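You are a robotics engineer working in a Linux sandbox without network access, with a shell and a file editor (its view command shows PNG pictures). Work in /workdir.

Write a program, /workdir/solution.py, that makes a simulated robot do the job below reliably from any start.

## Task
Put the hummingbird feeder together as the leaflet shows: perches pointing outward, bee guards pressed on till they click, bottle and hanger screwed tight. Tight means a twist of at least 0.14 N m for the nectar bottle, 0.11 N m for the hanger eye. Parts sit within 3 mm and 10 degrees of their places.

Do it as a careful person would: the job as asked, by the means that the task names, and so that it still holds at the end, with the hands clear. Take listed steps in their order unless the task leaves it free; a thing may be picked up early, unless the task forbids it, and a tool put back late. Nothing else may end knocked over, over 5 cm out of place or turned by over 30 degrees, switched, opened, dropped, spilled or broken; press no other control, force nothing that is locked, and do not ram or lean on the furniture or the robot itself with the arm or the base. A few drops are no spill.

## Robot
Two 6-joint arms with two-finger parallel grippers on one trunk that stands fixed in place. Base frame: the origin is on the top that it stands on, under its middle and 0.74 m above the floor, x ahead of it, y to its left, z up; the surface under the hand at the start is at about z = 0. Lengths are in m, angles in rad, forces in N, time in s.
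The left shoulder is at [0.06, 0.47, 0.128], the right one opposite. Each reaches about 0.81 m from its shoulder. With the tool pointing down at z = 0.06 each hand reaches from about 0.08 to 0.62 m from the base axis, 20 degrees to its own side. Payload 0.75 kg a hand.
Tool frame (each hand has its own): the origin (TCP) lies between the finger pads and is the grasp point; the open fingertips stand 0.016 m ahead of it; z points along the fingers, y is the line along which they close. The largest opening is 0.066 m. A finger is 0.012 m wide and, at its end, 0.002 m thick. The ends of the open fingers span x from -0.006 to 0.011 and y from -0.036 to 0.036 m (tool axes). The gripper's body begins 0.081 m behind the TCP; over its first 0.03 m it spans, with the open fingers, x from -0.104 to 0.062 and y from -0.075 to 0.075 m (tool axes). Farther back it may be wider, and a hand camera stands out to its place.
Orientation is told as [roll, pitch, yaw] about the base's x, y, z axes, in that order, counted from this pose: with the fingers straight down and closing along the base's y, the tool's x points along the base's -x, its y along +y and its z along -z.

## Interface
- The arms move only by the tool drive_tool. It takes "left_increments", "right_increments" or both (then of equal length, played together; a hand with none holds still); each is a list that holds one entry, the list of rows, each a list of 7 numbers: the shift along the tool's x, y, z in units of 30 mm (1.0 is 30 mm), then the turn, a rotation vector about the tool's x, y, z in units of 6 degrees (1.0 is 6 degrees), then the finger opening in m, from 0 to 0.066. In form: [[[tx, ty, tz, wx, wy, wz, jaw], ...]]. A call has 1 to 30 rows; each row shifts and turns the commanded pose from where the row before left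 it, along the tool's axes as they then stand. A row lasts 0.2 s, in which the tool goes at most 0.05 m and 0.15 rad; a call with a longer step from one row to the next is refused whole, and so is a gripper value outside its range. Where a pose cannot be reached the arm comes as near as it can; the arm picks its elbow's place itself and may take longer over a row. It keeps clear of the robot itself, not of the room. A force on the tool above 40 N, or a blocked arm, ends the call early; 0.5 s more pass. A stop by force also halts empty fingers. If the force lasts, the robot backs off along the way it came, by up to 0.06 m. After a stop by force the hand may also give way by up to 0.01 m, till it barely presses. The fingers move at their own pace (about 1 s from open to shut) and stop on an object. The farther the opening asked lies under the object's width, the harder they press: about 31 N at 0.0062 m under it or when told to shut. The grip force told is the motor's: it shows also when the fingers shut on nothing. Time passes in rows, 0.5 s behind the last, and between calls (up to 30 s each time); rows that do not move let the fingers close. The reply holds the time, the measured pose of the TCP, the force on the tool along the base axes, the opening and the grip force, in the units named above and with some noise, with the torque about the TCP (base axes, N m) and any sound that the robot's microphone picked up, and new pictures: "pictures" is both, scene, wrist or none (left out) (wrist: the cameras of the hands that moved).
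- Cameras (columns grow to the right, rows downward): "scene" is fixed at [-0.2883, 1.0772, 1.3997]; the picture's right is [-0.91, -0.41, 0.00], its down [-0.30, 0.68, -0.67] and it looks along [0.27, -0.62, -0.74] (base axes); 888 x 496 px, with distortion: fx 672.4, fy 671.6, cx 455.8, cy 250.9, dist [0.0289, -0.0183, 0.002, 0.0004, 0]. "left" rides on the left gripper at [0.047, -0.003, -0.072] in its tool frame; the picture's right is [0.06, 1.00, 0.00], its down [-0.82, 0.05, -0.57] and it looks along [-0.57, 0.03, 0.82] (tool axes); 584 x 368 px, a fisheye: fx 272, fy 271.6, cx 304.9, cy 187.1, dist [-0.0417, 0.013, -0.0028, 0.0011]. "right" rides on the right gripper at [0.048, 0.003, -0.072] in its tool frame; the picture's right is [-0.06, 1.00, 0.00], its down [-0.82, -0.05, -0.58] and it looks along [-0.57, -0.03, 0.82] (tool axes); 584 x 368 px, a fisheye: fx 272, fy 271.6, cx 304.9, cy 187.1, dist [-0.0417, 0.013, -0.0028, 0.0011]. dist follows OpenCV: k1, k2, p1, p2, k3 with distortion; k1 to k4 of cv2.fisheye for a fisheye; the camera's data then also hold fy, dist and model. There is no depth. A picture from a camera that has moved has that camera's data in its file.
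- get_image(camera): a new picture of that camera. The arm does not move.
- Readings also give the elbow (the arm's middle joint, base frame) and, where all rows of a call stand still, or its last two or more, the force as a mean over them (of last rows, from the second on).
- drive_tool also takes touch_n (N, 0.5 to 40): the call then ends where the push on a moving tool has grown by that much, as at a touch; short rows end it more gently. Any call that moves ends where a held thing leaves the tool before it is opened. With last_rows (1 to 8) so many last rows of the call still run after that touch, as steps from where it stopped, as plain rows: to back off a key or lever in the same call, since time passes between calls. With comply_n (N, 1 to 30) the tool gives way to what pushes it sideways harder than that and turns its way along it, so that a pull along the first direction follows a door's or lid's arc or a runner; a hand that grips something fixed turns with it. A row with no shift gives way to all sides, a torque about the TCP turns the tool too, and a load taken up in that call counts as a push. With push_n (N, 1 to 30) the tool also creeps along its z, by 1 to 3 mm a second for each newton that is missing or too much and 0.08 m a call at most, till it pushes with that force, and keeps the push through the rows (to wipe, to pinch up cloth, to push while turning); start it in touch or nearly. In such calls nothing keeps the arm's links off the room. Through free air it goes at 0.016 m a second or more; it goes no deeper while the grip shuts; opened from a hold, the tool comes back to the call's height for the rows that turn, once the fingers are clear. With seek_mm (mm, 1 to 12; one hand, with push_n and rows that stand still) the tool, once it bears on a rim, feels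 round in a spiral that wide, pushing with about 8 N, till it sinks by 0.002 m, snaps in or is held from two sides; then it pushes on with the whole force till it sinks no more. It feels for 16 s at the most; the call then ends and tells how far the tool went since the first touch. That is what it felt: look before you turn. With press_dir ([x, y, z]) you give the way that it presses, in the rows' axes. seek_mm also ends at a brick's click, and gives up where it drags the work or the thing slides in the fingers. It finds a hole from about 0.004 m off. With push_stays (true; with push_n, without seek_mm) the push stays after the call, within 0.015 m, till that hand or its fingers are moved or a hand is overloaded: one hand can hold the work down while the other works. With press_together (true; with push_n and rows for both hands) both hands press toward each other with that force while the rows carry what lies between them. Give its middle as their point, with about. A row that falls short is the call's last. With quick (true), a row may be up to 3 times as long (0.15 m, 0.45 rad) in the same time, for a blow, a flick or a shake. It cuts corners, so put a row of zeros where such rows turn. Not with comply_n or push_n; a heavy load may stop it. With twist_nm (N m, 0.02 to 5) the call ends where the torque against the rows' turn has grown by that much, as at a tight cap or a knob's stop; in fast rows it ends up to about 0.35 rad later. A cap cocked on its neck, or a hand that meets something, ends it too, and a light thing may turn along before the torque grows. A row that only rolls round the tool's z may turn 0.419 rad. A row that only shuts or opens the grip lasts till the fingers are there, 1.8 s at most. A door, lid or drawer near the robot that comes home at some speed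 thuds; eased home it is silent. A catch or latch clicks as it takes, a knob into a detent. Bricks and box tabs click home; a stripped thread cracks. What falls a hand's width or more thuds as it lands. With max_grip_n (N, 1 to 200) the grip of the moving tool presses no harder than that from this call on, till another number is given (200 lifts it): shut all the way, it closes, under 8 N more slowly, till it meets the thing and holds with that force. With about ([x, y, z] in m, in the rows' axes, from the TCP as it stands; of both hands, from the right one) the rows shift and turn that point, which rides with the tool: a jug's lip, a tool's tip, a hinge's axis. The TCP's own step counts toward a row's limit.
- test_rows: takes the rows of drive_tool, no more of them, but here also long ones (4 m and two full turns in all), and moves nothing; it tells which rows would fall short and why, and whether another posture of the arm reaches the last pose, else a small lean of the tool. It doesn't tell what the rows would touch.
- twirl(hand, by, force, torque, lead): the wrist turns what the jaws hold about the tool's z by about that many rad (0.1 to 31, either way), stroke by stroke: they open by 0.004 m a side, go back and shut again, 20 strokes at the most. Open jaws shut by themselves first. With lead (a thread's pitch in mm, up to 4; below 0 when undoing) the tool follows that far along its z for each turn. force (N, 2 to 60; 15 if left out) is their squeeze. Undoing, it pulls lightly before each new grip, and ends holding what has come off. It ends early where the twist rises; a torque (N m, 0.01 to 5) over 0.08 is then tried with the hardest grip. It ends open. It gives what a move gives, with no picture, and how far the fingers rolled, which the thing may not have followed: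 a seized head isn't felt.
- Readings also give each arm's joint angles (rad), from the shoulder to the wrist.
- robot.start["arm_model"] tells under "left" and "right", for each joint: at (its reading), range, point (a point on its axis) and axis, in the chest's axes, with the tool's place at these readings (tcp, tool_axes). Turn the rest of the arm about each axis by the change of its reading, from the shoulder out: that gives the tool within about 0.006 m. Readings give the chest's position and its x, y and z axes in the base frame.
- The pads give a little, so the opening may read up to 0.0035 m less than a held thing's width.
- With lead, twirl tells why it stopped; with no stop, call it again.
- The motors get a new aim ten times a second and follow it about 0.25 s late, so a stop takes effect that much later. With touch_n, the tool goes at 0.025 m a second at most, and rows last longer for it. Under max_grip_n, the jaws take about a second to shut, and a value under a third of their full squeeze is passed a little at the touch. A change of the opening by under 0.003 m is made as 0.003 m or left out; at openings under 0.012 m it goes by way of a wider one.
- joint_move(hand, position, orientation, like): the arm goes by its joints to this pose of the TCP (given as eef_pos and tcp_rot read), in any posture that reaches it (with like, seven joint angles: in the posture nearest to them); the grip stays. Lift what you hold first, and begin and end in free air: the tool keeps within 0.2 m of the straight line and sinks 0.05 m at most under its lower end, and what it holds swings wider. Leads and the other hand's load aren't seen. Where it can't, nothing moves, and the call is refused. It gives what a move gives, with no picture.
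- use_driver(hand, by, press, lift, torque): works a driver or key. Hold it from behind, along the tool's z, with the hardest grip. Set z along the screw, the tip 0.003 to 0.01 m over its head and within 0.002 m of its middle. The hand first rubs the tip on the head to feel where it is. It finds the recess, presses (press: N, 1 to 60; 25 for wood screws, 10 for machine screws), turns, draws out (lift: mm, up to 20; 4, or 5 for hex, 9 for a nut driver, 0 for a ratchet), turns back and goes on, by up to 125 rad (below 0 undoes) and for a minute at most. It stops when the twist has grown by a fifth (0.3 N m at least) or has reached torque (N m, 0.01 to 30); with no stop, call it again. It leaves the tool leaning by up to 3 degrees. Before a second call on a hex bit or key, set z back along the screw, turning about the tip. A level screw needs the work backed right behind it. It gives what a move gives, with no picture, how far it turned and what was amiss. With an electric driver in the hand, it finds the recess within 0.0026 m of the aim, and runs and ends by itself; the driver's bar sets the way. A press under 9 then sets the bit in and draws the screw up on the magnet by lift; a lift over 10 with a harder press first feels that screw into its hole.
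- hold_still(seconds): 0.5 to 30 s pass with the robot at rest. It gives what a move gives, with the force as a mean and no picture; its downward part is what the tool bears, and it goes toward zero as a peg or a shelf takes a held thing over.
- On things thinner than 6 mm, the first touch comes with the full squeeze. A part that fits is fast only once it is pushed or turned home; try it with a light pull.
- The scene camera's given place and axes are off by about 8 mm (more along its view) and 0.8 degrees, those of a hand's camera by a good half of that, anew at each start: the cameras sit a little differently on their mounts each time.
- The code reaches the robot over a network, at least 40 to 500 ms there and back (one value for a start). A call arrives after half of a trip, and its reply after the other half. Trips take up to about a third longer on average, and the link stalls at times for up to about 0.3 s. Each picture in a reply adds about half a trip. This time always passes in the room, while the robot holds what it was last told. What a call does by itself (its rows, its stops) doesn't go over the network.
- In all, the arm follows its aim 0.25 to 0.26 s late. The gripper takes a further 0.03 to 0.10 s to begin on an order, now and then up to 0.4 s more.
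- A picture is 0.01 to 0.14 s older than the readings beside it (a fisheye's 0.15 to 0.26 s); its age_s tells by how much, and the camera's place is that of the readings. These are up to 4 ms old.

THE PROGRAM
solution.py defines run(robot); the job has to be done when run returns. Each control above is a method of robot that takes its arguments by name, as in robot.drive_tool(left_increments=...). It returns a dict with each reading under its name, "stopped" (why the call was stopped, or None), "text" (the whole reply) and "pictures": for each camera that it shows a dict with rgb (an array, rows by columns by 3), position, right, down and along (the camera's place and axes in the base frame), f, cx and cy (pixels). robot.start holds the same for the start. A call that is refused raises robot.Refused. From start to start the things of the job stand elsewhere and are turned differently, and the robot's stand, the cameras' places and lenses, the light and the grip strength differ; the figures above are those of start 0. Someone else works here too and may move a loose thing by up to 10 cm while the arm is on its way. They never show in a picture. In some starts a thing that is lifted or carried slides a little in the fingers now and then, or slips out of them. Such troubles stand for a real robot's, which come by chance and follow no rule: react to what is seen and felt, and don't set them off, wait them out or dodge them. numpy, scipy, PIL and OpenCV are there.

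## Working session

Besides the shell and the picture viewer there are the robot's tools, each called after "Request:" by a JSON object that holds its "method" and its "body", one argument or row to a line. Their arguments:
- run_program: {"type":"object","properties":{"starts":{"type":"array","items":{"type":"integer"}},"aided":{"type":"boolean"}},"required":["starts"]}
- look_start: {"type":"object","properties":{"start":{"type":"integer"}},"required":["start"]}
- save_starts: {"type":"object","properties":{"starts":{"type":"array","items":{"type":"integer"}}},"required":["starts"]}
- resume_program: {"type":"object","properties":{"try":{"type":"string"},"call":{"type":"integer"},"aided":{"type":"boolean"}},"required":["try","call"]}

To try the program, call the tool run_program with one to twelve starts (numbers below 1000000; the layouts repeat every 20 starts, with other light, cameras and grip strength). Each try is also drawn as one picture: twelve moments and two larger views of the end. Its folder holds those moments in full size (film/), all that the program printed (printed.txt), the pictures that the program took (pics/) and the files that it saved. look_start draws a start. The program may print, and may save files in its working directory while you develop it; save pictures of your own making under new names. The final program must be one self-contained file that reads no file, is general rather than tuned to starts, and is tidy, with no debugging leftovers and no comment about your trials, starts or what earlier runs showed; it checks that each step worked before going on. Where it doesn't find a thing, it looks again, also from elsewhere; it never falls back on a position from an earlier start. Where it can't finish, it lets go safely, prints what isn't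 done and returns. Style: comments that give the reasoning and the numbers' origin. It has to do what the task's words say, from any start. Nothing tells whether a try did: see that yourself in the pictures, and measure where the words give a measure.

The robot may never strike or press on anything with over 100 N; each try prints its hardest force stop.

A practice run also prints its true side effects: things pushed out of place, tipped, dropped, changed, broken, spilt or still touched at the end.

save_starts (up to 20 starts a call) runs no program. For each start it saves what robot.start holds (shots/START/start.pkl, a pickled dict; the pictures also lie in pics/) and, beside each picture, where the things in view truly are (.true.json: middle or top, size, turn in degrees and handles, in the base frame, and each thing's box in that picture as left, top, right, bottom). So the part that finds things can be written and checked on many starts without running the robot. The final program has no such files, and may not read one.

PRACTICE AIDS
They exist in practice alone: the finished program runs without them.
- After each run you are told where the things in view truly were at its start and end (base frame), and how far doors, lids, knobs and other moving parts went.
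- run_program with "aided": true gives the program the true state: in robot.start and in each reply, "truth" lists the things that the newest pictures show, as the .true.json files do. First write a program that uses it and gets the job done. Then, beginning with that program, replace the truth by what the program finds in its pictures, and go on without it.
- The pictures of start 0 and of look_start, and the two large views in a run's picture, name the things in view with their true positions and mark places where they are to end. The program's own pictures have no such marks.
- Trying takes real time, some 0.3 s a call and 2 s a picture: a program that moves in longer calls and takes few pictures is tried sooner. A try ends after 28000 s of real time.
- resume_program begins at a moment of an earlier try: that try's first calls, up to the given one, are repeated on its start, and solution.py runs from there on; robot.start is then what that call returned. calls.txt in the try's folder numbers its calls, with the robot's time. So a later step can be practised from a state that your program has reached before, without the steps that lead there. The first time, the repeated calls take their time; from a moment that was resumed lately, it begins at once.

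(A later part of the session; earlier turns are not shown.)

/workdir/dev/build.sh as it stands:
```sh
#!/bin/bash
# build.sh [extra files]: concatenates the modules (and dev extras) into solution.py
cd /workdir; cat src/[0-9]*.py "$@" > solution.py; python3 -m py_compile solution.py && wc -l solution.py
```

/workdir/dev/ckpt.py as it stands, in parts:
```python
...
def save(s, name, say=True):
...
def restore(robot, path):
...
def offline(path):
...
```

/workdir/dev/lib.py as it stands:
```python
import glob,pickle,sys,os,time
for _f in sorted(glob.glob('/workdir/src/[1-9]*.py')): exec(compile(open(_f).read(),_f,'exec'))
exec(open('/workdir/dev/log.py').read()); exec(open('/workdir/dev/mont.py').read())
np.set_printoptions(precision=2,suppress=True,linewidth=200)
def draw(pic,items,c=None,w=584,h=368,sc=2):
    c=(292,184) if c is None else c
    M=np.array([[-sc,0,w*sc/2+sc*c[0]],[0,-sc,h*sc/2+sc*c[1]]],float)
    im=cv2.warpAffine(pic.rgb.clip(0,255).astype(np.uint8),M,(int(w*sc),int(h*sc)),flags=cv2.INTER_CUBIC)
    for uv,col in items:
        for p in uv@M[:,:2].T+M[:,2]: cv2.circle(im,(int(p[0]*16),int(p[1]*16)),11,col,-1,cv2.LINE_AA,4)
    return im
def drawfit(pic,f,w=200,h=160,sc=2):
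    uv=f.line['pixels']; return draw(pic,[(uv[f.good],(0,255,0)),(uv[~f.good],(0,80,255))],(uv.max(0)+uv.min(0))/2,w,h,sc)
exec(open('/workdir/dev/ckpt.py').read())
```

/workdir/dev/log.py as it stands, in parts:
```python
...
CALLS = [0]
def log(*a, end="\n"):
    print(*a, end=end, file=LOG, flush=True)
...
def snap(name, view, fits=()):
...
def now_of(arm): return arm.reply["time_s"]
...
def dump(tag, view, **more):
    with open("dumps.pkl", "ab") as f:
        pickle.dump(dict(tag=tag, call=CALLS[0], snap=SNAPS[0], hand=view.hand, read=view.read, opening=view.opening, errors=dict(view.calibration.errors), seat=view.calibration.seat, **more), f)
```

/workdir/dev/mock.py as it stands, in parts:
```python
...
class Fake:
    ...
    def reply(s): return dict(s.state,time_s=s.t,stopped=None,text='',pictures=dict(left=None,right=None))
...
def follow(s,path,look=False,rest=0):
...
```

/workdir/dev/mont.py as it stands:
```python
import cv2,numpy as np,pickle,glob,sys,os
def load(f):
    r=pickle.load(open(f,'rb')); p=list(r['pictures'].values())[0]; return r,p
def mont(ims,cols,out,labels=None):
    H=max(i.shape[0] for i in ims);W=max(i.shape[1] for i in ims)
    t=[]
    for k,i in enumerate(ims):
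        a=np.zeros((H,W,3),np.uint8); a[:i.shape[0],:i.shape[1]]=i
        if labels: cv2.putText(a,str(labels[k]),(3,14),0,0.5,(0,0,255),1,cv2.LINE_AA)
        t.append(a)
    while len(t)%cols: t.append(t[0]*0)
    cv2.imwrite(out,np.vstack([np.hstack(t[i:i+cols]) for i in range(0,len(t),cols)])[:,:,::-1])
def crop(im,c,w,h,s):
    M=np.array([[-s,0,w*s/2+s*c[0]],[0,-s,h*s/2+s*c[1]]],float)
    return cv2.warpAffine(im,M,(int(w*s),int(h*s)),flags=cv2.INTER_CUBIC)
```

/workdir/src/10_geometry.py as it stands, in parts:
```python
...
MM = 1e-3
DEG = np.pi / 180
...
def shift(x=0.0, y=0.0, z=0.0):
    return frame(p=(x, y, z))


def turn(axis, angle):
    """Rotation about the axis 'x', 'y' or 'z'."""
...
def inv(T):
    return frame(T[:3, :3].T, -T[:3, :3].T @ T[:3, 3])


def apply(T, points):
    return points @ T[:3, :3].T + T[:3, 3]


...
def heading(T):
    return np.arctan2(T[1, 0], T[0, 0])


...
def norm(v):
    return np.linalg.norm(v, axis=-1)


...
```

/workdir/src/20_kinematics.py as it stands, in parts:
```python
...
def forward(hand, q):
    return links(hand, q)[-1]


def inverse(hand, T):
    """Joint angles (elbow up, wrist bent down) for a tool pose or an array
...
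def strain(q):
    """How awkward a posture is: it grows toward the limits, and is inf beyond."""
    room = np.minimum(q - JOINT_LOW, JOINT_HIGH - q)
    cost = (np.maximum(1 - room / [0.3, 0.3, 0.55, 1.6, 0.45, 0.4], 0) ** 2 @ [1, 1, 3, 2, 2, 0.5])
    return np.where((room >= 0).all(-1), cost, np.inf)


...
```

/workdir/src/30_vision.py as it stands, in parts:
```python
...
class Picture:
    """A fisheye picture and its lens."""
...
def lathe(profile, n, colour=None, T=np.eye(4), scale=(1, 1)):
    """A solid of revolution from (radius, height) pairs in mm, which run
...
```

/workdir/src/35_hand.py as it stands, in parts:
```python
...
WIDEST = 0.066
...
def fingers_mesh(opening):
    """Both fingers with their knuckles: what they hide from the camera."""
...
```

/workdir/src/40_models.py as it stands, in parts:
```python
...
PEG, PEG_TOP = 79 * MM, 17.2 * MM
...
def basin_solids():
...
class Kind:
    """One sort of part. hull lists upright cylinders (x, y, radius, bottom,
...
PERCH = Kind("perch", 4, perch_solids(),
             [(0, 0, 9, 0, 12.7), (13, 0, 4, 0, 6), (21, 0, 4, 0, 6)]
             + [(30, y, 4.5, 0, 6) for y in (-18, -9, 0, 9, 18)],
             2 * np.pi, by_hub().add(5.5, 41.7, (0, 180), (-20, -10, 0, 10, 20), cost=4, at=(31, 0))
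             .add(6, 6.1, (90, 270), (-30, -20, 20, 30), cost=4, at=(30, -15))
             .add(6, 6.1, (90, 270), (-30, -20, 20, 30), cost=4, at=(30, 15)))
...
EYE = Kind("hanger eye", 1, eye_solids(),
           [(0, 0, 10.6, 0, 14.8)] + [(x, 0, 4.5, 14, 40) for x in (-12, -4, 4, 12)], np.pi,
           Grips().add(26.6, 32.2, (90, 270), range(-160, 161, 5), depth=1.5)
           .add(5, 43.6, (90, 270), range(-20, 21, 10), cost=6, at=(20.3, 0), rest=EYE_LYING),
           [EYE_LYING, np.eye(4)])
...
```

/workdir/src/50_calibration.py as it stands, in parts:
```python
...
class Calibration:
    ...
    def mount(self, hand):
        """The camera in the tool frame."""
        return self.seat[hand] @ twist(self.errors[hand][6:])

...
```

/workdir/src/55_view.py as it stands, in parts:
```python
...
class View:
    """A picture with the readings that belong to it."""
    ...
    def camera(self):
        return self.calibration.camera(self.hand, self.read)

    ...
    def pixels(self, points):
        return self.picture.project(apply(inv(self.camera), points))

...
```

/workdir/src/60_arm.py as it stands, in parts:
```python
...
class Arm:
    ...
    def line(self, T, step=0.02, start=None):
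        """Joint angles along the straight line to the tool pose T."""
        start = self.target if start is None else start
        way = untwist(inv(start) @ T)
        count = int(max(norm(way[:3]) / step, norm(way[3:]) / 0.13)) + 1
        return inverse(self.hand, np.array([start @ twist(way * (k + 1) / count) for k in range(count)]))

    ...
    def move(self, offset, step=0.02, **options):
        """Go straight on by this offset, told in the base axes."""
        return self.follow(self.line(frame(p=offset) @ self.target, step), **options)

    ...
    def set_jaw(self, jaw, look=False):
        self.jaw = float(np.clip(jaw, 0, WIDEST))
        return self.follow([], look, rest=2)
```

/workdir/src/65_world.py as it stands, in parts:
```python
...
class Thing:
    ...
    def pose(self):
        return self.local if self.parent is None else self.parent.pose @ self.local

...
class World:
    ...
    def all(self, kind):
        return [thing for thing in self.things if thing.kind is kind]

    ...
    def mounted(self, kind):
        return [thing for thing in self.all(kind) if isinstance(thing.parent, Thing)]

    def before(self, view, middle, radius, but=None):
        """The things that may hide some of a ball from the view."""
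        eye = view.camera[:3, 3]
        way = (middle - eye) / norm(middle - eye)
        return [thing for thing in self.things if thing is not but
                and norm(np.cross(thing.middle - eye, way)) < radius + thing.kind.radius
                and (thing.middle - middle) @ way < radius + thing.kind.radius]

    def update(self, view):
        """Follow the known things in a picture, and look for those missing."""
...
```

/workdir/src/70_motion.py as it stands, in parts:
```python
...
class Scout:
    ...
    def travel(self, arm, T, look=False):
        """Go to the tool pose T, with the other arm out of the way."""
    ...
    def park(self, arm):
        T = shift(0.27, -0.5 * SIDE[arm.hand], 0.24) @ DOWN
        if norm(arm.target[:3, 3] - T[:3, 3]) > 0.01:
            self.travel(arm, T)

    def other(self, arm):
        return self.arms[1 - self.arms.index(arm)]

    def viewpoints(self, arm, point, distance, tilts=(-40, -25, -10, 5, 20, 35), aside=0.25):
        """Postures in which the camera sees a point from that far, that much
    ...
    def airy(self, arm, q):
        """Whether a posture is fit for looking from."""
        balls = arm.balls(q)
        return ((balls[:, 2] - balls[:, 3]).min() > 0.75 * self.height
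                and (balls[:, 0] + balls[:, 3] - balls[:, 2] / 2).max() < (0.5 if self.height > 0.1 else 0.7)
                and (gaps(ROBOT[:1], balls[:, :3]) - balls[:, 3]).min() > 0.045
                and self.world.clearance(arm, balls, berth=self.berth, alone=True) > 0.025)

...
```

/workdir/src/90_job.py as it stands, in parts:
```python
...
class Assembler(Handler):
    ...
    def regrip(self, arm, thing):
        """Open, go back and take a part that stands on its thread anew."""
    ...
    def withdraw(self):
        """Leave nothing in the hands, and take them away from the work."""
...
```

```bash
cd /workdir && sed -n 95,280p src/30_vision.py; grep -n "2078.1\|2041.6" runs/029_start49/calls.txt
```

```text
    def mask(self, colour):
        if colour not in self.masks:
            self.masks[colour] = colour(cv2.GaussianBlur(self.rgb, (0, 0), 0.7)) > 0.5
        return self.masks[colour]

    def sample(self, pixels):
        pixels = pixels.astype(np.float32)
        return cv2.remap(self.rgb, pixels[..., 0], pixels[..., 1], cv2.INTER_CUBIC,
                         borderMode=cv2.BORDER_REPLICATE)

    def edges(self, pixels, normals, reach):
        """The four strongest colour edges along each normal within reach:
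        their offsets, strengths, and the colours just inside and outside."""
        steps = np.arange(-reach - 3, reach + 3.01, 0.5)
        line = pixels[:, None] + normals[:, None] * steps[:, None]
        along = (normals[:, ::-1] * [1, -1])[:, None]
        colour = sum(self.sample(line + k * along) for k in (-1, 0, 1)) / 3
        # Green counts most: it is the sharpest and least noisy channel.
        slope = norm(gaussian_filter1d(colour, 1.3, axis=1, order=1) * [1.4, 2.0, 1.2])
        core = slope[:, 6:-6]
        peaks = np.where((core > slope[:, 5:-7]) & (core >= slope[:, 7:-5]) & (core > 2.5), core, 0)
        i, j = np.arange(len(pixels))[:, None], np.argsort(-peaks, 1)[:, :4]
        strength, j = peaks[i, j], j + 6
        a, b, c = slope[i, j - 1], slope[i, j], slope[i, j + 1]
        offset = steps[j] + 0.25 * (a - c) / np.minimum(a - 2 * b + c, -1e-6)
        return offset, strength, colour[i, j - 4], colour[i, j + 4]


def skin(rings, colour=None):
    """A solid from rings of points (rings x points x 3): its vertices, its
    four-cornered faces, and its edges with the faces on their two sides."""
    count, n = rings.shape[:2]
    i, j = (a.ravel() for a in np.meshgrid(np.arange(count - 1), np.arange(n), indexing="ij"))
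    faces = np.stack([i * n + j, i * n + (j + 1) % n, (i + 1) * n + (j + 1) % n, (i + 1) * n + j], 1)
    lengthwise = np.stack([faces[:, 0], faces[:, 3], i * n + j, i * n + (j - 1) % n], 1)
    around = np.stack([faces[:, 0], faces[:, 1], i * n + j, (i - 1) * n + j], 1)[i > 0]
    return rings.reshape(-1, 3), faces, np.vstack([lengthwise, around]), colour


def lathe(profile, n, colour=None, T=np.eye(4), scale=(1, 1)):
    """A solid of revolution from (radius, height) pairs in mm, which run
    outward, upward and inward. With n = 4 the radius is a box's half width."""
    radius, height = np.array(profile, float).T[..., None] * MM
    angle = (np.arange(n) + 0.5) * 2 * np.pi / n
    radius = radius * (np.sqrt(2) if n == 4 else 1 + (np.pi / n) ** 2 / 3)
    rings = np.stack([radius * np.cos(angle) * scale[0], radius * np.sin(angle) * scale[1],
                      height * np.ones(n)], -1)
    return skin(apply(T, rings), colour)


class Mesh:
    def __init__(self, solids):
        self.colours = [solid[3] for solid in solids]
        first_vertex = np.cumsum([0] + [len(solid[0]) for solid in solids])
        first_face = np.cumsum([0] + [len(solid[1]) for solid in solids])
        self.vertices = np.vstack([solid[0] for solid in solids])
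        self.faces = np.vstack([solid[1] + v for solid, v in zip(solids, first_vertex)])
        self.edges = np.vstack([solid[2] + [v, v, f, f]
                                for solid, v, f in zip(solids, first_vertex, first_face)])
        self.solid_of = np.repeat(np.arange(len(solids)), np.diff(first_face))
        # A solid without a colour hides what is behind it, but shows no edges.
        self.coloured = np.array([colour is not None for colour in self.colours])[self.solid_of]
        corners = self.vertices[self.faces]
        normals = np.cross(corners[:, 2] - corners[:, 0], corners[:, 3] - corners[:, 1])
        self.normals = normals / (norm(normals)[:, None] + 1e-18)
        self.middles = corners.mean(1)
        a, b = self.edges[:, 2], self.edges[:, 3]
        self.crease = (self.normals[a] * self.normals[b]).sum(1) < 0.6
        self.convex = ((self.middles[b] - self.middles[a]) * (self.normals[b] - self.normals[a])).sum(1) > 0

    def scatter(self, count):
        """Points spread evenly over the surface, and the solid of each."""
        a, b, c, d = self.vertices[self.faces].transpose(1, 0, 2)
        area = norm(np.cross(c - a, d - b))
        dice = np.random.default_rng(0)
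        k = dice.choice(len(area), count, p=area / area.sum())
        u, v = dice.random((2, count, 1))
        return (1 - v) * ((1 - u) * a[k] + u * b[k]) + v * ((1 - u) * d[k] + u * c[k]), self.solid_of[k]

    def depth(self, T, rays, among=True):
        """Distance along each ray to the mesh at T (camera frame), or to some
        of its faces; inf for a miss."""
        vertices, normals = apply(T, self.vertices), self.normals @ T[:3, :3].T
        plane = (normals * apply(T, self.middles)).sum(1)
        facing = np.nonzero(among & (plane < 0) & (vertices[self.faces][..., 2].min(1) > 0.002))[0]
        flat = (vertices[:, :2] / np.maximum(vertices[:, 2:], 1e-4))[self.faces[facing]]
        low, high, aim = flat.min(1), flat.max(1), rays[:, :2] / rays[:, 2:]
        i, j = np.nonzero((aim[:, :1] >= low[:, 0]) & (aim[:, :1] <= high[:, 0])
                          & (aim[:, 1:] >= low[:, 1]) & (aim[:, 1:] <= high[:, 1]))
        a = flat[j] - aim[i, None]
        b = np.roll(a, -1, 1)
        hit = (a[..., 0] * b[..., 1] - a[..., 1] * b[..., 0] <= 1e-12).all(1)
        i, face = i[hit], facing[j[hit]]
        depth = np.full(len(rays), np.inf)
        np.minimum.at(depth, i, plane[face] / (normals[face] * rays[i]).sum(1))
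        return depth

    def outline(self, picture, T, covers=(), spacing=2.5):
        """Points on the visible contours and creases of the mesh at T. covers
        lists (mesh, pose) of what may stand in front, all in the camera frame."""
        front = ((inv(T)[:3, 3] - self.middles) * self.normals).sum(1) > 0
        one, other = front[self.edges[:, 2]], front[self.edges[:, 3]]
        edge = np.nonzero(((one != other) & self.convex) | (one & other & self.crease))[0]
        A, B = (apply(T, self.vertices[self.edges[edge, k]]) for k in (0, 1))
        length = norm(picture.project(A) - picture.project(B)) * (np.minimum(A[:, 2], B[:, 2]) > 0.01)
        total = np.cumsum(length)
        at = np.arange(spacing / 2, length.sum() - 1e-6, spacing)
        k = np.searchsorted(total, at)
        share = (1 - (total[k] - at) / length[k])[:, None]
        edge, points = edge[k], A[k] + share * (B[k] - A[k])
        face = np.where(one[edge], self.edges[edge, 2], self.edges[edge, 3])
        pixels = picture.project(points)
        tangent = picture.project(points + 0.01 * (B[k] - A[k])) - pixels
        normals = tangent[:, ::-1] * [1, -1] / norm(tangent)[:, None]
        inward = picture.project(points + 0.05 * (apply(T, self.middles[face]) - points)) - pixels
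        normals *= np.where((inward * normals).sum(1) > 0, -1, 1)[:, None]
        distance = norm(points)
        seen = picture.inside(pixels) & (self.depth(T, points / distance[:, None]) > distance - 1.2 * MM)
        seen &= self.coloured[face]
        for mesh, pose in covers:
            for side in (-3, 3):
                seen[seen] = (mesh.depth(pose, picture.rays((pixels + side * normals)[seen]))
                              > distance[seen] - 0.5 * MM)
        contour = one[edge] != other[edge]
        beside = picture.rays(pixels + normals)
        outer = contour & (self.depth(T, beside, self.coloured) >= self.depth(T, beside, ~self.coloured))
        found = dict(points=apply(inv(T), points), pixels=pixels, normals=normals, contour=contour,
                     outer=outer, solid=self.solid_of[face], edge=edge, share=share)
        return {name: values[seen] for name, values in found.items()}

    def matches(self, picture, line, reach):
        """The picture's edges near each outline point; those whose colours
        cannot belong to the thing get strength 0."""
        offset, strength, inner, outer = picture.edges(line["pixels"], line["normals"], reach)
        fits = np.zeros(offset.shape, bool)
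        for colour in set(self.colours) - {None}:
            own = np.isin(line["solid"], [k for k, c in enumerate(self.colours) if c is colour])
            a, b = colour(inner[own]), colour(outer[own])
            fits[own] = np.where(line["outer"][own, None], (a > 0.35) & ((a > b + 0.15) | (colour is any_colour)),
                                 np.maximum(a, b) > 0.35)
        if reach < 5:
            fits &= strength > 0.3 * strength.max(1, keepdims=True)
        return np.where(fits, offset, 1e3), strength * fits


class Fit:
    """A pose in the camera frame, refined on the picture's edges.

    spread gives the standard deviations of the guess as a twist in the frame
    axes, which is told in the thing's own; reaches are the distances in
    pixels over which edges are sought, round by round."""

    def __init__(self, mesh, picture, guess, spread, covers=(), reaches=(6, 4, 2.5, 2), axes=np.eye(4)):
        self.pose, self.count, self.share, self.inner = guess, 0, 0.0, 0.0
        change = np.kron(np.eye(2), axes[:3, :3])
        change[3:, :3] = np.cross(axes[:3, 3], axes[:3, :3].T).T
        prior = change @ np.diag(1 / np.square(spread)) @ change.T
        self.information = np.zeros((6, 6))
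        for reach in reaches:
            line = mesh.outline(picture, self.pose, covers)
            if len(line["pixels"]) < 8:
                return
            offset, strength = mesh.matches(picture, line, reach)
            if reach > 4.5 and line["outer"].sum() > 25:
                # From afar only the outer contour tells by its colours which edge is which.
                strength = strength * line["outer"][:, None]
            every = np.arange(len(offset))
            for _ in range(4):
                points = apply(self.pose, line["points"])
                moved = [((picture.project(points + step) - line["pixels"]) * line["normals"]).sum(1)
                         for step in np.r_[np.zeros((1, 3)), 1e-5 * np.eye(3)]]
                slope = (np.array(moved[1:]) - moved[0]).T / 1e-5 @ self.pose[:3, :3]
                J = np.c_[slope, np.cross(line["points"], slope)]
                miss = moved[0][:, None] - offset
                nearest = np.abs(miss).argmin(1)
                miss = miss[every, nearest]
                weight = (np.minimum(strength[every, nearest] / 15, 1)
                          / (1 + (miss / max(0.5, reach / 3)) ** 2) ** 2)
                self.information = J.T @ (J * weight[:, None])
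                pull = J.T @ (weight * miss) + prior @ untwist(inv(guess) @ self.pose)
                self.pose = self.pose @ twist(-np.linalg.solve(self.information + prior, pull))
        self.line, self.good = line, np.abs(miss) < 0.9
        self.count = int(self.good[line["outer"]].sum())
        # The shares of the outer contour and of the inner lines that lie on edges.
        self.share = self.count / max(line["outer"].sum(), 1)
        self.inner = self.good[~line["outer"]].sum() / max((~line["outer"]).sum(), 1)
937:937 2041.6 s drive_tool
951:951 2078.1 s drive_tool
```

```bash
cd /workdir && cat > dev/x4.py <<'EOF'

_cc = count_call
def count_call(arm, control):
    _cc(arm, control)
    T = arm.reply.get("truth") or []
    log("     c%d" % CALLS[0], control[:5], now_of(arm), (arm.pose[:3, 3] * 1e3).round(), " ".join("%s(%.0f %.0f %.0f y%.0f t%.0f)" % (t["name"][7], *np.array(t["centre"]) * 1e3, t["yaw"], t["tilt"]) for t in T if "perch" in t["name"] or "basin" in t["name"]))
def keep(v, name, **more):
    pickle.dump(dict(hand=v.hand, read=v.read, picture={k: x for k, x in v.picture.__dict__.items() if k != "masks"} | dict(rgb=v.picture.rgb.astype(np.float16)), opening=v.opening, **more), open(name + ".pkl", "wb"))
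def side_views(s):
    n = 0
    for arm in s.arms:
        s.park(s.other(arm)); arm.jaw = WIDEST
        for i, perch in enumerate(s.world.mounted(PERCH)):
            point, used, options = apply(perch.pose, np.array([0, 0, .005])), [], []
            for distance in (0.13, 0.16, 0.2, 0.25):
                q, steep = s.viewpoints(arm, point, distance)
                for a, st in zip(q, steep):
                    eye = (forward(arm.hand, a) @ s.calibration.mount(arm.hand))[:3, 3]
                    radial = (eye - point) @ perch.pose[:3, 0] / distance
                    options.append((float(strain(a)) * .5 + 25 * distance + 6 * st + 8 * abs(radial - .1), a, eye, st, radial, distance))
            for c, a, eye, st, radial, d in sorted(options, key=lambda o: o[0]):
                if len(used) < 3 and all(norm(eye - u) > .06 for u in used) and abs(radial - .1) < .5 and s.airy(arm, a):
                    used.append(eye)
                    try:
                        v = s.travel(arm, forward(arm.hand, a), look=True)
                    except Trouble as t:
                        log(t); continue
                    n += 1; keep(v, "v%02d" % n, perch=i, truth=arm.reply.get("truth"))
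                    log("view", n, arm.hand, i, "az %.0f cost %.1f steep %.2f radial %.2f d %.2f" % (np.degrees(heading(perch.pose)), c, st, radial, d), snap("side", v))
def run(robot):
    s = restore(robot, "/workdir/runs/029_start49/s939_inspect.pkl")
    robot.get_image(camera="scene")
    side_views(s)
    s.withdraw()
    save(s, "s999_views")
EOF
dev/build.sh dev/log.py dev/ckpt.py dev/x4.py
```

```text
2442 solution.py
```

Request:
{"method": "resume_program", "body": {
  "try": "029_start49",
  "call": 951,
  "aided": true
}}

```text
start 49: the program ran to its end; ended at 2206 s after 48 calls; force stops 0; side effects: none; picture: runs/030_start49/film.png
truly, at the start (base frame, m): feeder basin middle [0.423, 0.013, 0.023], turned -81.0 degrees; feeder flower middle [0.201, -0.015, 0.005], turned 73.0 degrees; feeder perch middle [0.081, 0.303, 0.007], turned -164.0 degrees; feeder flower middle [0.479, 0.203, 0.005], turned -123.0 degrees; feeder perch middle [0.327, 0.184, 0.007], turned -51.0 degrees; feeder flower middle [0.233, 0.195, 0.005], turned 155.0 degrees; feeder perch middle [0.278, 0.067, 0.007], turned -91.0 degrees; feeder flower middle [0.438, 0.353, 0.005], turned 143.0 degrees; feeder perch middle [0.329, 0.467, 0.007], turned -131.0 degrees; ant moat middle [0.176, -0.118, 0.012], turned 166.0 degrees; bee guard middle [0.167, -0.297, 0.008], turned 58.0 degrees; bee guard middle [0.209, -0.186, 0.008], turned 149.0 degrees; bee guard middle [0.192, 0.147, 0.008], turned -130.0 degrees; bee guard middle [0.269, -0.025, 0.008], turned 12.0 degrees; nectar bottle middle [0.431, -0.152, 0.028], turned 164.0 degrees; hanger eye middle [0.507, -0.289, 0.007], turned -24.0 degrees
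truly, at the end (base frame, m): feeder basin middle [0.2, -0.006, 0.023], turned -166.0 degrees; feeder flower middle [0.211, -0.05, 0.033], turned 53.0 degrees; feeder perch middle [0.111, -0.028, 0.011], turned -166.0 degrees; feeder flower middle [0.155, -0.017, 0.033], turned 165.0 degrees; feeder perch middle [0.289, 0.018, 0.011], turned 14.0 degrees; feeder flower middle [0.188, 0.039, 0.033], turned 54.0 degrees; feeder perch middle [0.223, -0.095, 0.011], turned -76.0 degrees; feeder flower middle [0.244, 0.006, 0.033], turned 65.0 degrees; feeder perch middle [0.177, 0.084, 0.013], turned 104.0 degrees; ant moat middle [0.199, -0.006, 0.174], turned 158.0 degrees; bee guard middle [0.155, -0.017, 0.041], turned 69.0 degrees; bee guard middle [0.211, -0.05, 0.041], turned 127.0 degrees; bee guard middle [0.188, 0.039, 0.041], turned -163.0 degrees; bee guard middle [0.245, 0.006, 0.041], turned -8.0 degrees; nectar bottle middle [0.2, -0.006, 0.114], turned -54.0 degrees; hanger eye middle [0.2, -0.006, 0.208], turned 15.0 degrees
s999_views t= 2205.5;
```

```bash
cd /workdir; grep "^view" runs/030_start49/log.txt; tail -3 runs/030_start49/log.txt; cat dev/sm.py; ls runs/030_start49/snaps
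```

```text
view 1 left 0 az 14 cost 9.1 steep 0.49 radial 0.19 d 0.20 1
view 2 left 0 az 14 cost 10.1 steep 0.97 radial 0.13 d 0.16 2
view 3 left 0 az 14 cost 10.4 steep 0.70 radial -0.04 d 0.20 3
view 4 left 1 az -76 cost 11.0 steep 0.49 radial -0.27 d 0.20 4
view 5 left 1 az -76 cost 13.6 steep 0.70 radial -0.22 d 0.25 5
view 6 left 2 az 104 cost 8.4 steep 0.49 radial 0.04 d 0.20 6
view 7 left 2 az 104 cost 9.2 steep 0.70 radial 0.22 d 0.16 7
view 8 left 2 az 104 cost 9.9 steep 0.97 radial 0.11 d 0.16 8
view 9 left 3 az -166 cost 13.6 steep 0.49 radial -0.40 d 0.25 9
view 10 left 3 az -166 cost 13.8 steep 0.70 radial -0.32 d 0.25 10
view 11 right 0 az 14 cost 8.9 steep 0.49 radial -0.00 d 0.20 11
view 12 right 0 az 14 cost 9.8 steep 0.70 radial 0.18 d 0.20 12
view 13 right 0 az 14 cost 10.0 steep 0.97 radial 0.08 d 0.16 13
view 14 right 1 az -76 cost 9.0 steep 0.49 radial 0.22 d 0.20 14
view 15 right 1 az -76 cost 9.8 steep 0.97 radial 0.10 d 0.16 15
view 16 right 1 az -76 cost 10.0 steep 0.70 radial 0.00 d 0.20 16
view 17 right 3 az -166 cost 9.6 steep 0.49 radial 0.00 d 0.20 17
view 18 right 3 az -166 cost 11.2 steep 0.70 radial 0.00 d 0.25 18
view 19 right 3 az -166 cost 11.9 steep 0.49 radial -0.23 d 0.25 19
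     c985 joint 2201.4 [ 185. -141.  104.] b(200 -6 23 y-166 t0) p(111 -28 11 y-166 t7) p(289 18 11 y14 t7) p(223 -95 11 y-76 t7) p(177 84 13 y104 t11)
     c986 drive 2205.5 [ 271. -497.  238.] b(200 -6 23 y-166 t0) p(111 -28 11 y-166 t7) p(289 18 11 y14 t7) p(223 -95 11 y-76 t7) p(177 84 13 y104 t11)
SAVED s999_views 2205.5
import sys,glob,cv2,numpy as np
exec(open('/workdir/dev/mont.py').read())
# sm.py run scale cols crop(x0,y0,x1,y1|-) numbers...
run,sc,cols,cr=sys.argv[1],float(sys.argv[2]),int(sys.argv[3]),sys.argv[4]
ims=[];lab=[]
for n in sys.argv[5:]:
    r=run
    if ':' in n: r,n=n.split(':')
    f=glob.glob(f'/workdir/runs/{r}/snaps/{int(n):03d}_*')[0]; im=cv2.imread(f)[...,::-1]
    if cr!='-': x0,y0,x1,y1=map(int,cr.split(',')); im=im[y0:y1,x0:x1]
    ims.append(cv2.resize(im,None,fx=sc,fy=sc,interpolation=cv2.INTER_AREA if sc<1 else cv2.INTER_CUBIC)); lab.append(r[-6:]+' '+f.split('/')[-1][:-4])
mont(ims,cols,'/workdir/pics/a.png',lab)
001_side.jpg
002_side.jpg
003_side.jpg
004_side.jpg
005_side.jpg
006_side.jpg
007_side.jpg
008_side.jpg
009_side.jpg
010_side.jpg
011_side.jpg
012_side.jpg
013_side.jpg
014_side.jpg
015_side.jpg
016_side.jpg
017_side.jpg
018_side.jpg
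019_side.jpg
```

```bash
cd /workdir && cat > dev/p2.py <<'EOF'
exec(open('/workdir/dev/lib.py').read())
S = offline('/workdir/runs/029_start49/s939_inspect.pkl')
def load(path, s):
    d = pickle.load(open(path, 'rb'))
    v = View.__new__(View); v.hand, v.read, v.calibration, v.opening, v.fingers = d["hand"], d["read"], s.calibration, d["opening"], fingers_mesh(d["opening"])
    v.picture = Picture.__new__(Picture); v.picture.__dict__.update(d["picture"], masks={}); v.picture.rgb = v.picture.rgb.astype(np.float32)
    v.d = d
    return v
V = {n: load('/workdir/runs/030_start49/v%02d.pkl' % n, S) for n in range(1, 20)}
P = S.world.mounted(PERCH)
if __name__ == '__main__' and len(sys.argv) > 1:
    ims, lab = [], []
    for n in map(int, sys.argv[1:]):
        v = V[n]; p = P[v.d['perch']]
        ims.append(draw(v.picture, [], v.pixels(apply(p.pose, np.array([.008, 0, .003]))), 90, 70, 5)); lab.append('%d p%d' % (n, v.d['perch']))
    mont(ims, 3, '/workdir/pics/a.png', lab)
EOF
python3 dev/p2.py 1 6 11 14 17 4 3 7 16
```

```text
(no output)
```

View /workdir/pics/a.png

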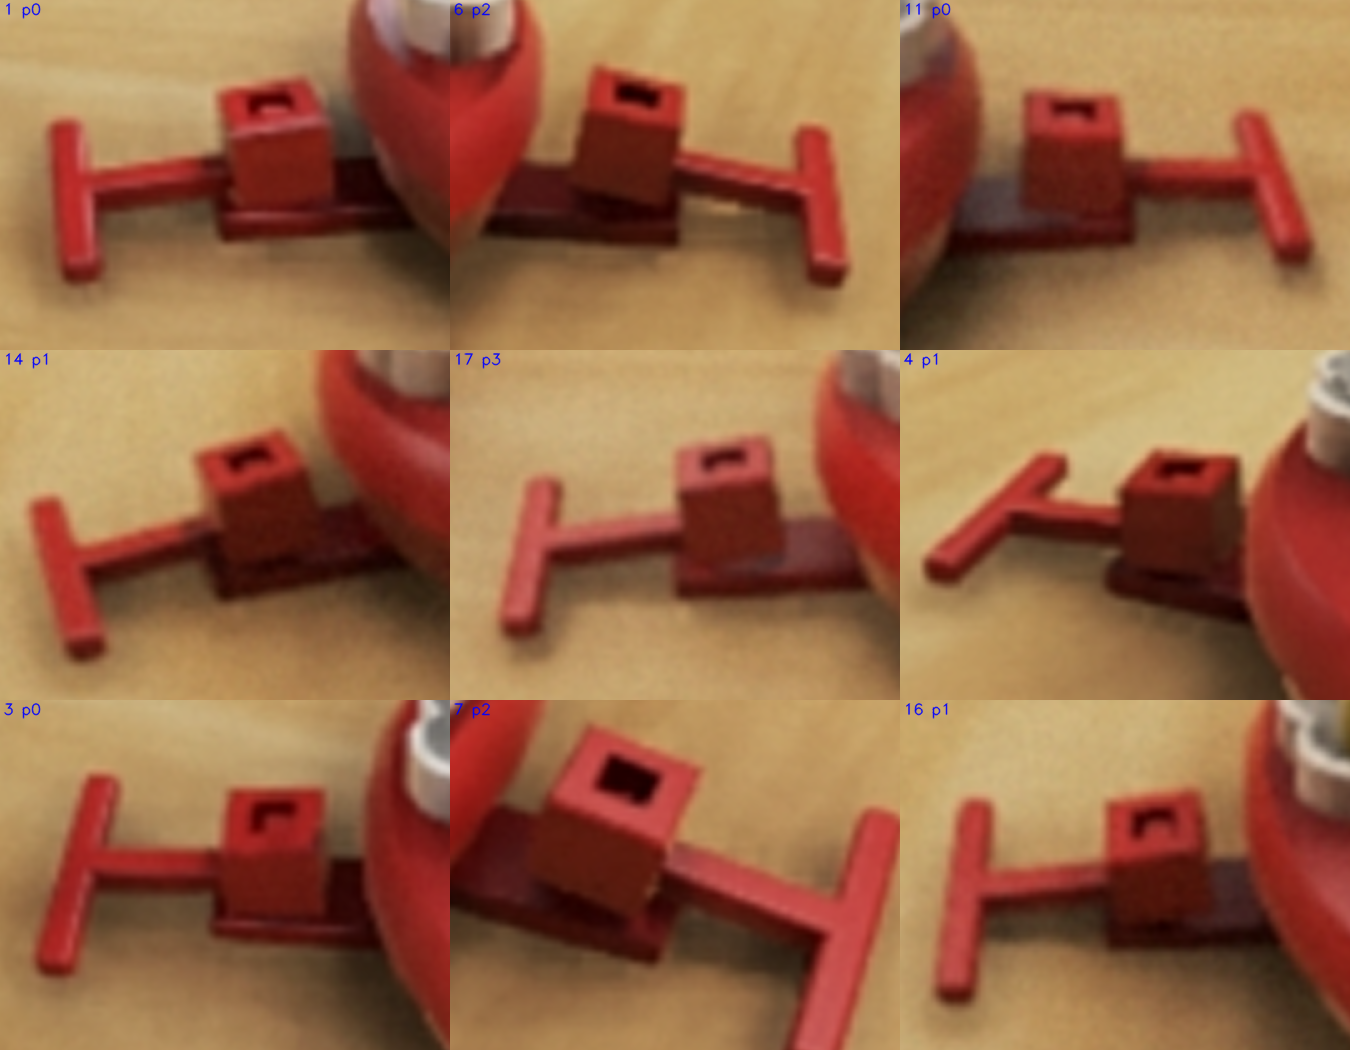

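```bash
cd /workdir && cat > dev/p3.py <<'EOF'
__name__='x'
exec(open('/workdir/dev/p2.py').read())
body = basin_solids()[0]
TAB = Kind("tab", 4, [lathe([(0, -4.5), (1, -4.5), (1, 0), (0, 0)], 4, red, shift(-15.1 * MM), (23.9, 7.8)), (body[0] - [PEG, 0, 4.5 * MM],) + body[1:3] + (None,)], [], 0)
DROOP = shift(7 * MM - .5*MM) @ turn("y", 7 * DEG) @ shift(-7 * MM)
ims, lab = [], []
for n, v in V.items():
    p = P[v.d['perch']]
    others = S.world.before(v, p.middle, PERCH.radius, S.basin)
    out = []
    for dy in (0, 3, -3):
        seat = p.pose @ shift(0, dy * MM)
        tab = v.fit(TAB, seat, np.r_[3 * MM, 3 * MM, 0.1 * MM, 0.005, 0.005, 0.03], others, axes=seat)
        guess = tab.place @ DROOP
        fit = v.fit(PERCH, guess, np.r_[0.5 * MM, 0.05 * MM, 4 * MM, .02, .1, .1], [t for t in others if t is not p], axes=tab.place, reaches=(10, 6, 4, 2.5, 2))
        off = inv(tab.place) @ fit.place
        out.append("tab %.2f %2d perch %.2f %2d h %4.1f tilt %4.1f" % (tab.share, tab.count, fit.share, fit.count, apply(off, np.array([7 * MM, 0, 0]))[2] * 1e3, np.degrees(np.arccos(off[2, 2]))))
        if dy == 0 and n in (1, 6, 11, 14, 17, 4, 3, 7, 9):
            it = []
            for f, c in ((tab, (0, 255, 255)), (fit, (0, 255, 0))):
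                if hasattr(f, 'line'): it += [(f.line['pixels'][f.good], c), (f.line['pixels'][~f.good], (0, 80, 255))]
            ims.append(draw(v.picture, it, v.pixels(apply(p.pose, np.array([.008, 0, .003]))), 90, 70, 5)); lab.append('%d p%d' % (n, v.d['perch']))
    e = v.camera[:3, 3] - p.middle
    print(n, v.d['perch'], "steep %.2f" % (e[2] / norm(e)), " | ".join(out))
mont(ims, 3, '/workdir/pics/a.png', lab)
EOF
python3 dev/p3.py
```

```text
1 0 steep 0.49 tab 0.96 24 perch 0.77 63 h -0.1 tilt  6.3 | tab 0.96 24 perch 0.78 62 h -0.1 tilt  6.2 | tab 0.96 24 perch 0.77 64 h -0.2 tilt  6.3
2 0 steep 0.98 tab 0.70 14 perch 0.82 105 h -1.1 tilt  5.2 | tab 0.70 14 perch 0.81 103 h -1.0 tilt  5.3 | tab 0.70 14 perch 0.81 102 h -1.2 tilt  5.0
3 0 steep 0.70 tab 1.00 21 perch 0.83 71 h  0.1 tilt  6.6 | tab 0.09  2 perch 0.74 64 h  3.9 tilt  8.1 | tab 1.00 21 perch 0.83 71 h  0.1 tilt  6.5
4 1 steep 0.46 tab 0.94 17 perch 0.77 57 h  0.5 tilt  7.8 | tab 0.94 16 perch 0.77 58 h  0.5 tilt  7.8 | tab 1.00 17 perch 0.77 57 h  0.4 tilt  7.8
5 1 steep 0.69 tab 1.00 13 perch 0.82 54 h  0.4 tilt  7.9 | tab 0.07  1 perch 0.72 49 h  3.5 tilt  8.6 | tab 0.00  0 perch 0.82 53 h -2.6 tilt  7.3
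6 2 steep 0.48 tab 0.96 24 perch 0.79 63 h  2.3 tilt 11.3 | tab 0.53  8 perch 0.72 53 h -1.0 tilt 10.7 | tab 0.96 24 perch 0.79 63 h  2.3 tilt 11.3
7 2 steep 0.71 tab 0.90 27 perch 0.80 93 h  2.4 tilt 11.8 | tab 0.45  9 perch 0.64 72 h -1.0 tilt 10.8 | tab 0.90 27 perch 0.82 95 h  2.4 tilt 11.8
8 2 steep 0.98 tab 1.00 23 perch 0.64 79 h  0.7 tilt  9.9 | tab 0.44  8 perch 0.55 67 h -2.6 tilt  7.3 | tab 1.00 23 perch 0.63 79 h  0.6 tilt 10.0
9 3 steep 0.48 tab 0.90  9 perch 0.78 47 h  0.4 tilt  7.8 | tab 0.00  0 perch 0.79 48 h -1.1 tilt  7.6 | tab 1.00 11 perch 0.80 49 h  0.8 tilt  7.9
10 3 steep 0.68 tab 1.00 10 perch 0.89 59 h  0.3 tilt  7.7 | tab 0.00  0 perch 0.86 57 h -2.0 tilt  7.2 | tab 0.18  2 perch 0.74 50 h  3.6 tilt  8.6
11 0 steep 0.48 tab 0.74 17 perch 0.86 68 h  0.6 tilt  7.0 | tab 0.74 17 perch 0.89 71 h  0.5 tilt  7.0 | tab 0.74 17 perch 0.89 70 h  0.6 tilt  7.0
12 0 steep 0.70 tab 0.83 19 perch 0.91 84 h  0.9 tilt  7.9 | tab 0.87 20 perch 0.91 84 h  0.8 tilt  7.9 | tab 0.87 20 perch 0.91 84 h  0.9 tilt  7.8
13 0 steep 0.97 tab 0.71 17 perch 0.83 106 h  1.5 tilt  7.6 | tab 0.08  1 perch 0.62 76 h -10.4 tilt  2.0 | tab 0.71 17 perch 0.83 105 h  1.6 tilt  7.7
14 1 steep 0.49 tab 0.62 16 perch 0.37 28 h -0.1 tilt 14.0 | tab 0.65 17 perch 0.64 54 h  0.4 tilt  9.3 | tab 0.84 21 perch 0.81 67 h  0.1 tilt  8.2
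15 1 steep 0.98 tab 0.14  2 perch 0.71 87 h -1.2 tilt  6.6 | tab 0.25  4 perch 0.71 87 h  1.3 tilt 10.3 | tab 0.35  6 perch 0.73 91 h -1.8 tilt  6.4
16 1 steep 0.69 tab 0.91 20 perch 0.86 74 h  0.4 tilt  7.6 | tab 0.91 20 perch 0.87 75 h  0.4 tilt  7.6 | tab 0.91 20 perch 0.87 75 h  0.3 tilt  7.6
17 3 steep 0.48 tab 0.88 23 perch 0.88 70 h  0.6 tilt  7.3 | tab 0.88 23 perch 0.88 70 h  0.7 tilt  7.3 | tab 0.88 23 perch 0.88 70 h  0.6 tilt  7.3
18 3 steep 0.69 tab 1.00 16 perch 0.86 61 h  0.8 tilt  7.8 | tab 1.00 16 perch 0.87 62 h  0.9 tilt  7.6 | tab 1.00 17 perch 0.86 61 h  0.8 tilt  7.8
19 3 steep 0.48 tab 1.00 15 perch 0.85 52 h  0.5 tilt  7.2 | tab 1.00 15 perch 0.87 53 h  0.6 tilt  7.2 | tab 1.00 15 perch 0.89 54 h  0.4 tilt  7.2
```

```bash
cd /workdir && python3 - <<'EOF'
s = open('dev/x4.py').read()
s = s[:s.index("def side_views")] + '''
def run(robot):
    s = restore(robot, "/workdir/runs/029_start49/s939_inspect.pkl")
    robot.get_image(camera="scene")
    basin, eye, arm = s.basin, s.world.mounted(EYE)[0], s.arms[1]
    s.regrip(arm, eye)
    for k in range(4):
        arm.follow(arm.line(arm.target @ turn("z", 0.25)))
    for k in range(2):
        arm.follow(np.concatenate([inverse(arm.hand, np.array([arm.target @ turn("z", a)])) for a in (0.14, 0, 0.14, 0, 0.14)]))
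    arm.set_jaw(WIDEST)
    arm.move([0, 0, 0.03])
    s.withdraw()
'''
open('dev/x5.py', 'w').write(s)
EOF
dev/build.sh dev/log.py dev/ckpt.py dev/x5.py
```

```text
2428 solution.py
```

Request:
{"method": "resume_program", "body": {
  "try": "029_start49",
  "call": 951,
  "aided": true
}}

```text
start 49: the program ran to its end; ended at 2120 s after 20 calls; force stops 0; side effects: none; picture: runs/031_start49/film.png
truly, at the start (base frame, m): feeder basin middle [0.423, 0.013, 0.023], turned -81.0 degrees; feeder flower middle [0.201, -0.015, 0.005], turned 73.0 degrees; feeder perch middle [0.081, 0.303, 0.007], turned -164.0 degrees; feeder flower middle [0.479, 0.203, 0.005], turned -123.0 degrees; feeder perch middle [0.327, 0.184, 0.007], turned -51.0 degrees; feeder flower middle [0.233, 0.195, 0.005], turned 155.0 degrees; feeder perch middle [0.278, 0.067, 0.007], turned -91.0 degrees; feeder flower middle [0.438, 0.353, 0.005], turned 143.0 degrees; feeder perch middle [0.329, 0.467, 0.007], turned -131.0 degrees; ant moat middle [0.176, -0.118, 0.012], turned 166.0 degrees; bee guard middle [0.167, -0.297, 0.008], turned 58.0 degrees; bee guard middle [0.209, -0.186, 0.008], turned 149.0 degrees; bee guard middle [0.192, 0.147, 0.008], turned -130.0 degrees; bee guard middle [0.269, -0.025, 0.008], turned 12.0 degrees; nectar bottle middle [0.431, -0.152, 0.028], turned 164.0 degrees; hanger eye middle [0.507, -0.289, 0.007], turned -24.0 degrees
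truly, at the end (base frame, m): feeder basin middle [0.199, -0.007, 0.023], turned 123.0 degrees; feeder flower middle [0.161, -0.032, 0.033], turned -18.0 degrees; feeder perch middle [0.149, 0.07, 0.011], turned 123.0 degrees; feeder flower middle [0.174, 0.032, 0.033], turned 94.0 degrees; feeder perch middle [0.25, -0.083, 0.011], turned -57.0 degrees; feeder flower middle [0.238, 0.019, 0.033], turned -17.0 degrees; feeder perch middle [0.122, -0.058, 0.011], turned -147.0 degrees; feeder flower middle [0.224, -0.045, 0.033], turned -6.0 degrees; feeder perch middle [0.276, 0.044, 0.013], turned 33.0 degrees; ant moat middle [0.199, -0.006, 0.174], turned 87.0 degrees; bee guard middle [0.174, 0.031, 0.041], turned -2.0 degrees; bee guard middle [0.161, -0.032, 0.041], turned 56.0 degrees; bee guard middle [0.238, 0.018, 0.041], turned 126.0 degrees; bee guard middle [0.225, -0.045, 0.041], turned -79.0 degrees; nectar bottle middle [0.199, -0.007, 0.114], turned -125.0 degrees; hanger eye middle [0.199, -0.007, 0.208], turned -56.0 degrees
```

```bash
cd /workdir; grep -v JUMP runs/031_start49/log.txt | cut -c1-200
```

```text
     c940 joint 2079.3 [190.  95. 109.] b(200 -6 23 y-166 t0) p(111 -28 11 y-166 t7) p(289 18 11 y14 t7) p(223 -95 11 y-76 t7) p(177 84 13 y104 t11)
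     c941 drive 2082.6 [269. 499. 238.] b(200 -6 23 y-166 t0) p(111 -28 11 y-166 t7) p(289 18 11 y14 t7) p(223 -95 11 y-76 t7) p(177 84 13 y104 t11)
     c942 joint 2083.9 [ 270. -499.  242.] b(200 -6 23 y-166 t0) p(111 -28 11 y-166 t7) p(289 18 11 y14 t7) p(223 -95 11 y-76 t7) p(177 84 13 y104 t11)
     c943 drive 2090.3 [197.  -4. 258.] b(200 -6 23 y-166 t0) p(111 -28 11 y-166 t7) p(289 18 11 y14 t7) p(223 -95 11 y-76 t7) p(177 84 13 y104 t11)
  see hanger eye share 0.60 0.57 n 43 tries 6 z 186.3 tilt [-5.  5.] d [-1.  -2.5  0.1] 1
     c944 drive 2093.6 [196.  -6. 223.] b(200 -6 23 y-166 t0) p(111 -28 11 y-166 t7) p(289 18 11 y14 t7) p(223 -95 11 y-76 t7) p(177 84 13 y104 t11)
  see hanger eye share 0.79 0.67 n 72 tries 2 z 186.2 tilt [-10.   4.] d [ 0.   0.  -0.1] 2
     c945 drive 2096.2 [197.  -7. 218.] b(200 -6 23 y-166 t0) p(111 -28 11 y-166 t7) p(289 18 11 y14 t7) p(223 -95 11 y-76 t7) p(177 84 13 y104 t11)
     c946 drive 2098.7 [198.  -8. 217.] b(200 -6 23 y-166 t0) p(111 -28 11 y-166 t7) p(289 18 11 y14 t7) p(223 -95 11 y-76 t7) p(177 84 13 y104 t11)
     c947 drive 2101.1 [197.  -8. 218.] b(200 -6 23 y-166 t0) p(111 -28 11 y-166 t7) p(289 18 11 y14 t7) p(223 -95 11 y-76 t7) p(177 84 13 y104 t11)
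     c948 drive 2103.0 [197.  -8. 218.] b(200 -6 23 y-164 t0) p(112 -31 11 y-164 t7) p(289 19 11 y16 t7) p(225 -95 11 y-74 t7) p(175 83 13 y106 t11)
  regrip 0.0055 33.1 [ 2.008 -0.474 31.777]
     c949 drive 2104.0 [197.  -9. 218.] b(200 -7 23 y-178 t0) p(108 -10 11 y-177 t7) p(292 -3 11 y3 t7) p(204 -99 11 y-88 t7) p(196 85 13 y92 t11)
     c950 drive 2105.1 [197.  -9. 218.] b(200 -7 23 y168 t0) p(110 12 11 y168 t7) p(290 -26 11 y-12 t7) p(181 -97 11 y-102 t7) p(219 83 13 y78 t11)
     c951 drive 2106.1 [196.  -8. 218.] b(199 -7 23 y154 t0) p(117 33 11 y154 t7) p(282 -47 11 y-26 t7) p(159 -90 11 y-116 t7) p(240 76 13 y64 t11)
     c952 drive 2107.2 [196.  -8. 218.] b(199 -7 23 y140 t0) p(129 53 11 y140 t7) p(269 -66 11 y-40 t7) p(139 -77 11 y-130 t7) p(259 63 13 y50 t11)
     c953 drive 2109.8 [196.  -9. 219.] b(199 -9 24 y131 t0) p(138 60 11 y132 t7) p(260 -77 12 y-49 t7) p(130 -69 11 y-139 t7) p(268 52 13 y41 t11)
     c954 drive 2112.2 [196.  -7. 218.] b(200 -7 23 y124 t0) p(149 70 12 y124 t7) p(251 -83 11 y-56 t7) p(123 -57 11 y-146 t7) p(276 44 13 y34 t11)
     c955 drive 2114.0 [196.  -9. 219.] b(199 -7 23 y123 t0) p(149 70 11 y123 t7) p(250 -83 11 y-57 t7) p(122 -58 11 y-147 t7) p(276 44 13 y33 t11)
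     c956 drive 2115.1 [196.  -7. 250.] b(199 -7 23 y123 t0) p(149 70 11 y123 t7) p(250 -83 11 y-57 t7) p(122 -58 11 y-147 t7) p(276 44 13 y33 t11)
     c957 joint 2116.0 [196.  -7. 249.] b(199 -7 23 y123 t0) p(149 70 11 y123 t7) p(250 -83 11 y-57 t7) p(122 -58 11 y-147 t7) p(276 44 13 y33 t11)
     c958 drive 2120.1 [ 270. -499.  241.] b(199 -7 23 y123 t0) p(149 70 11 y123 t7) p(250 -83 11 y-57 t7) p(122 -58 11 y-147 t7) p(276 44 13 y33 t11)
```

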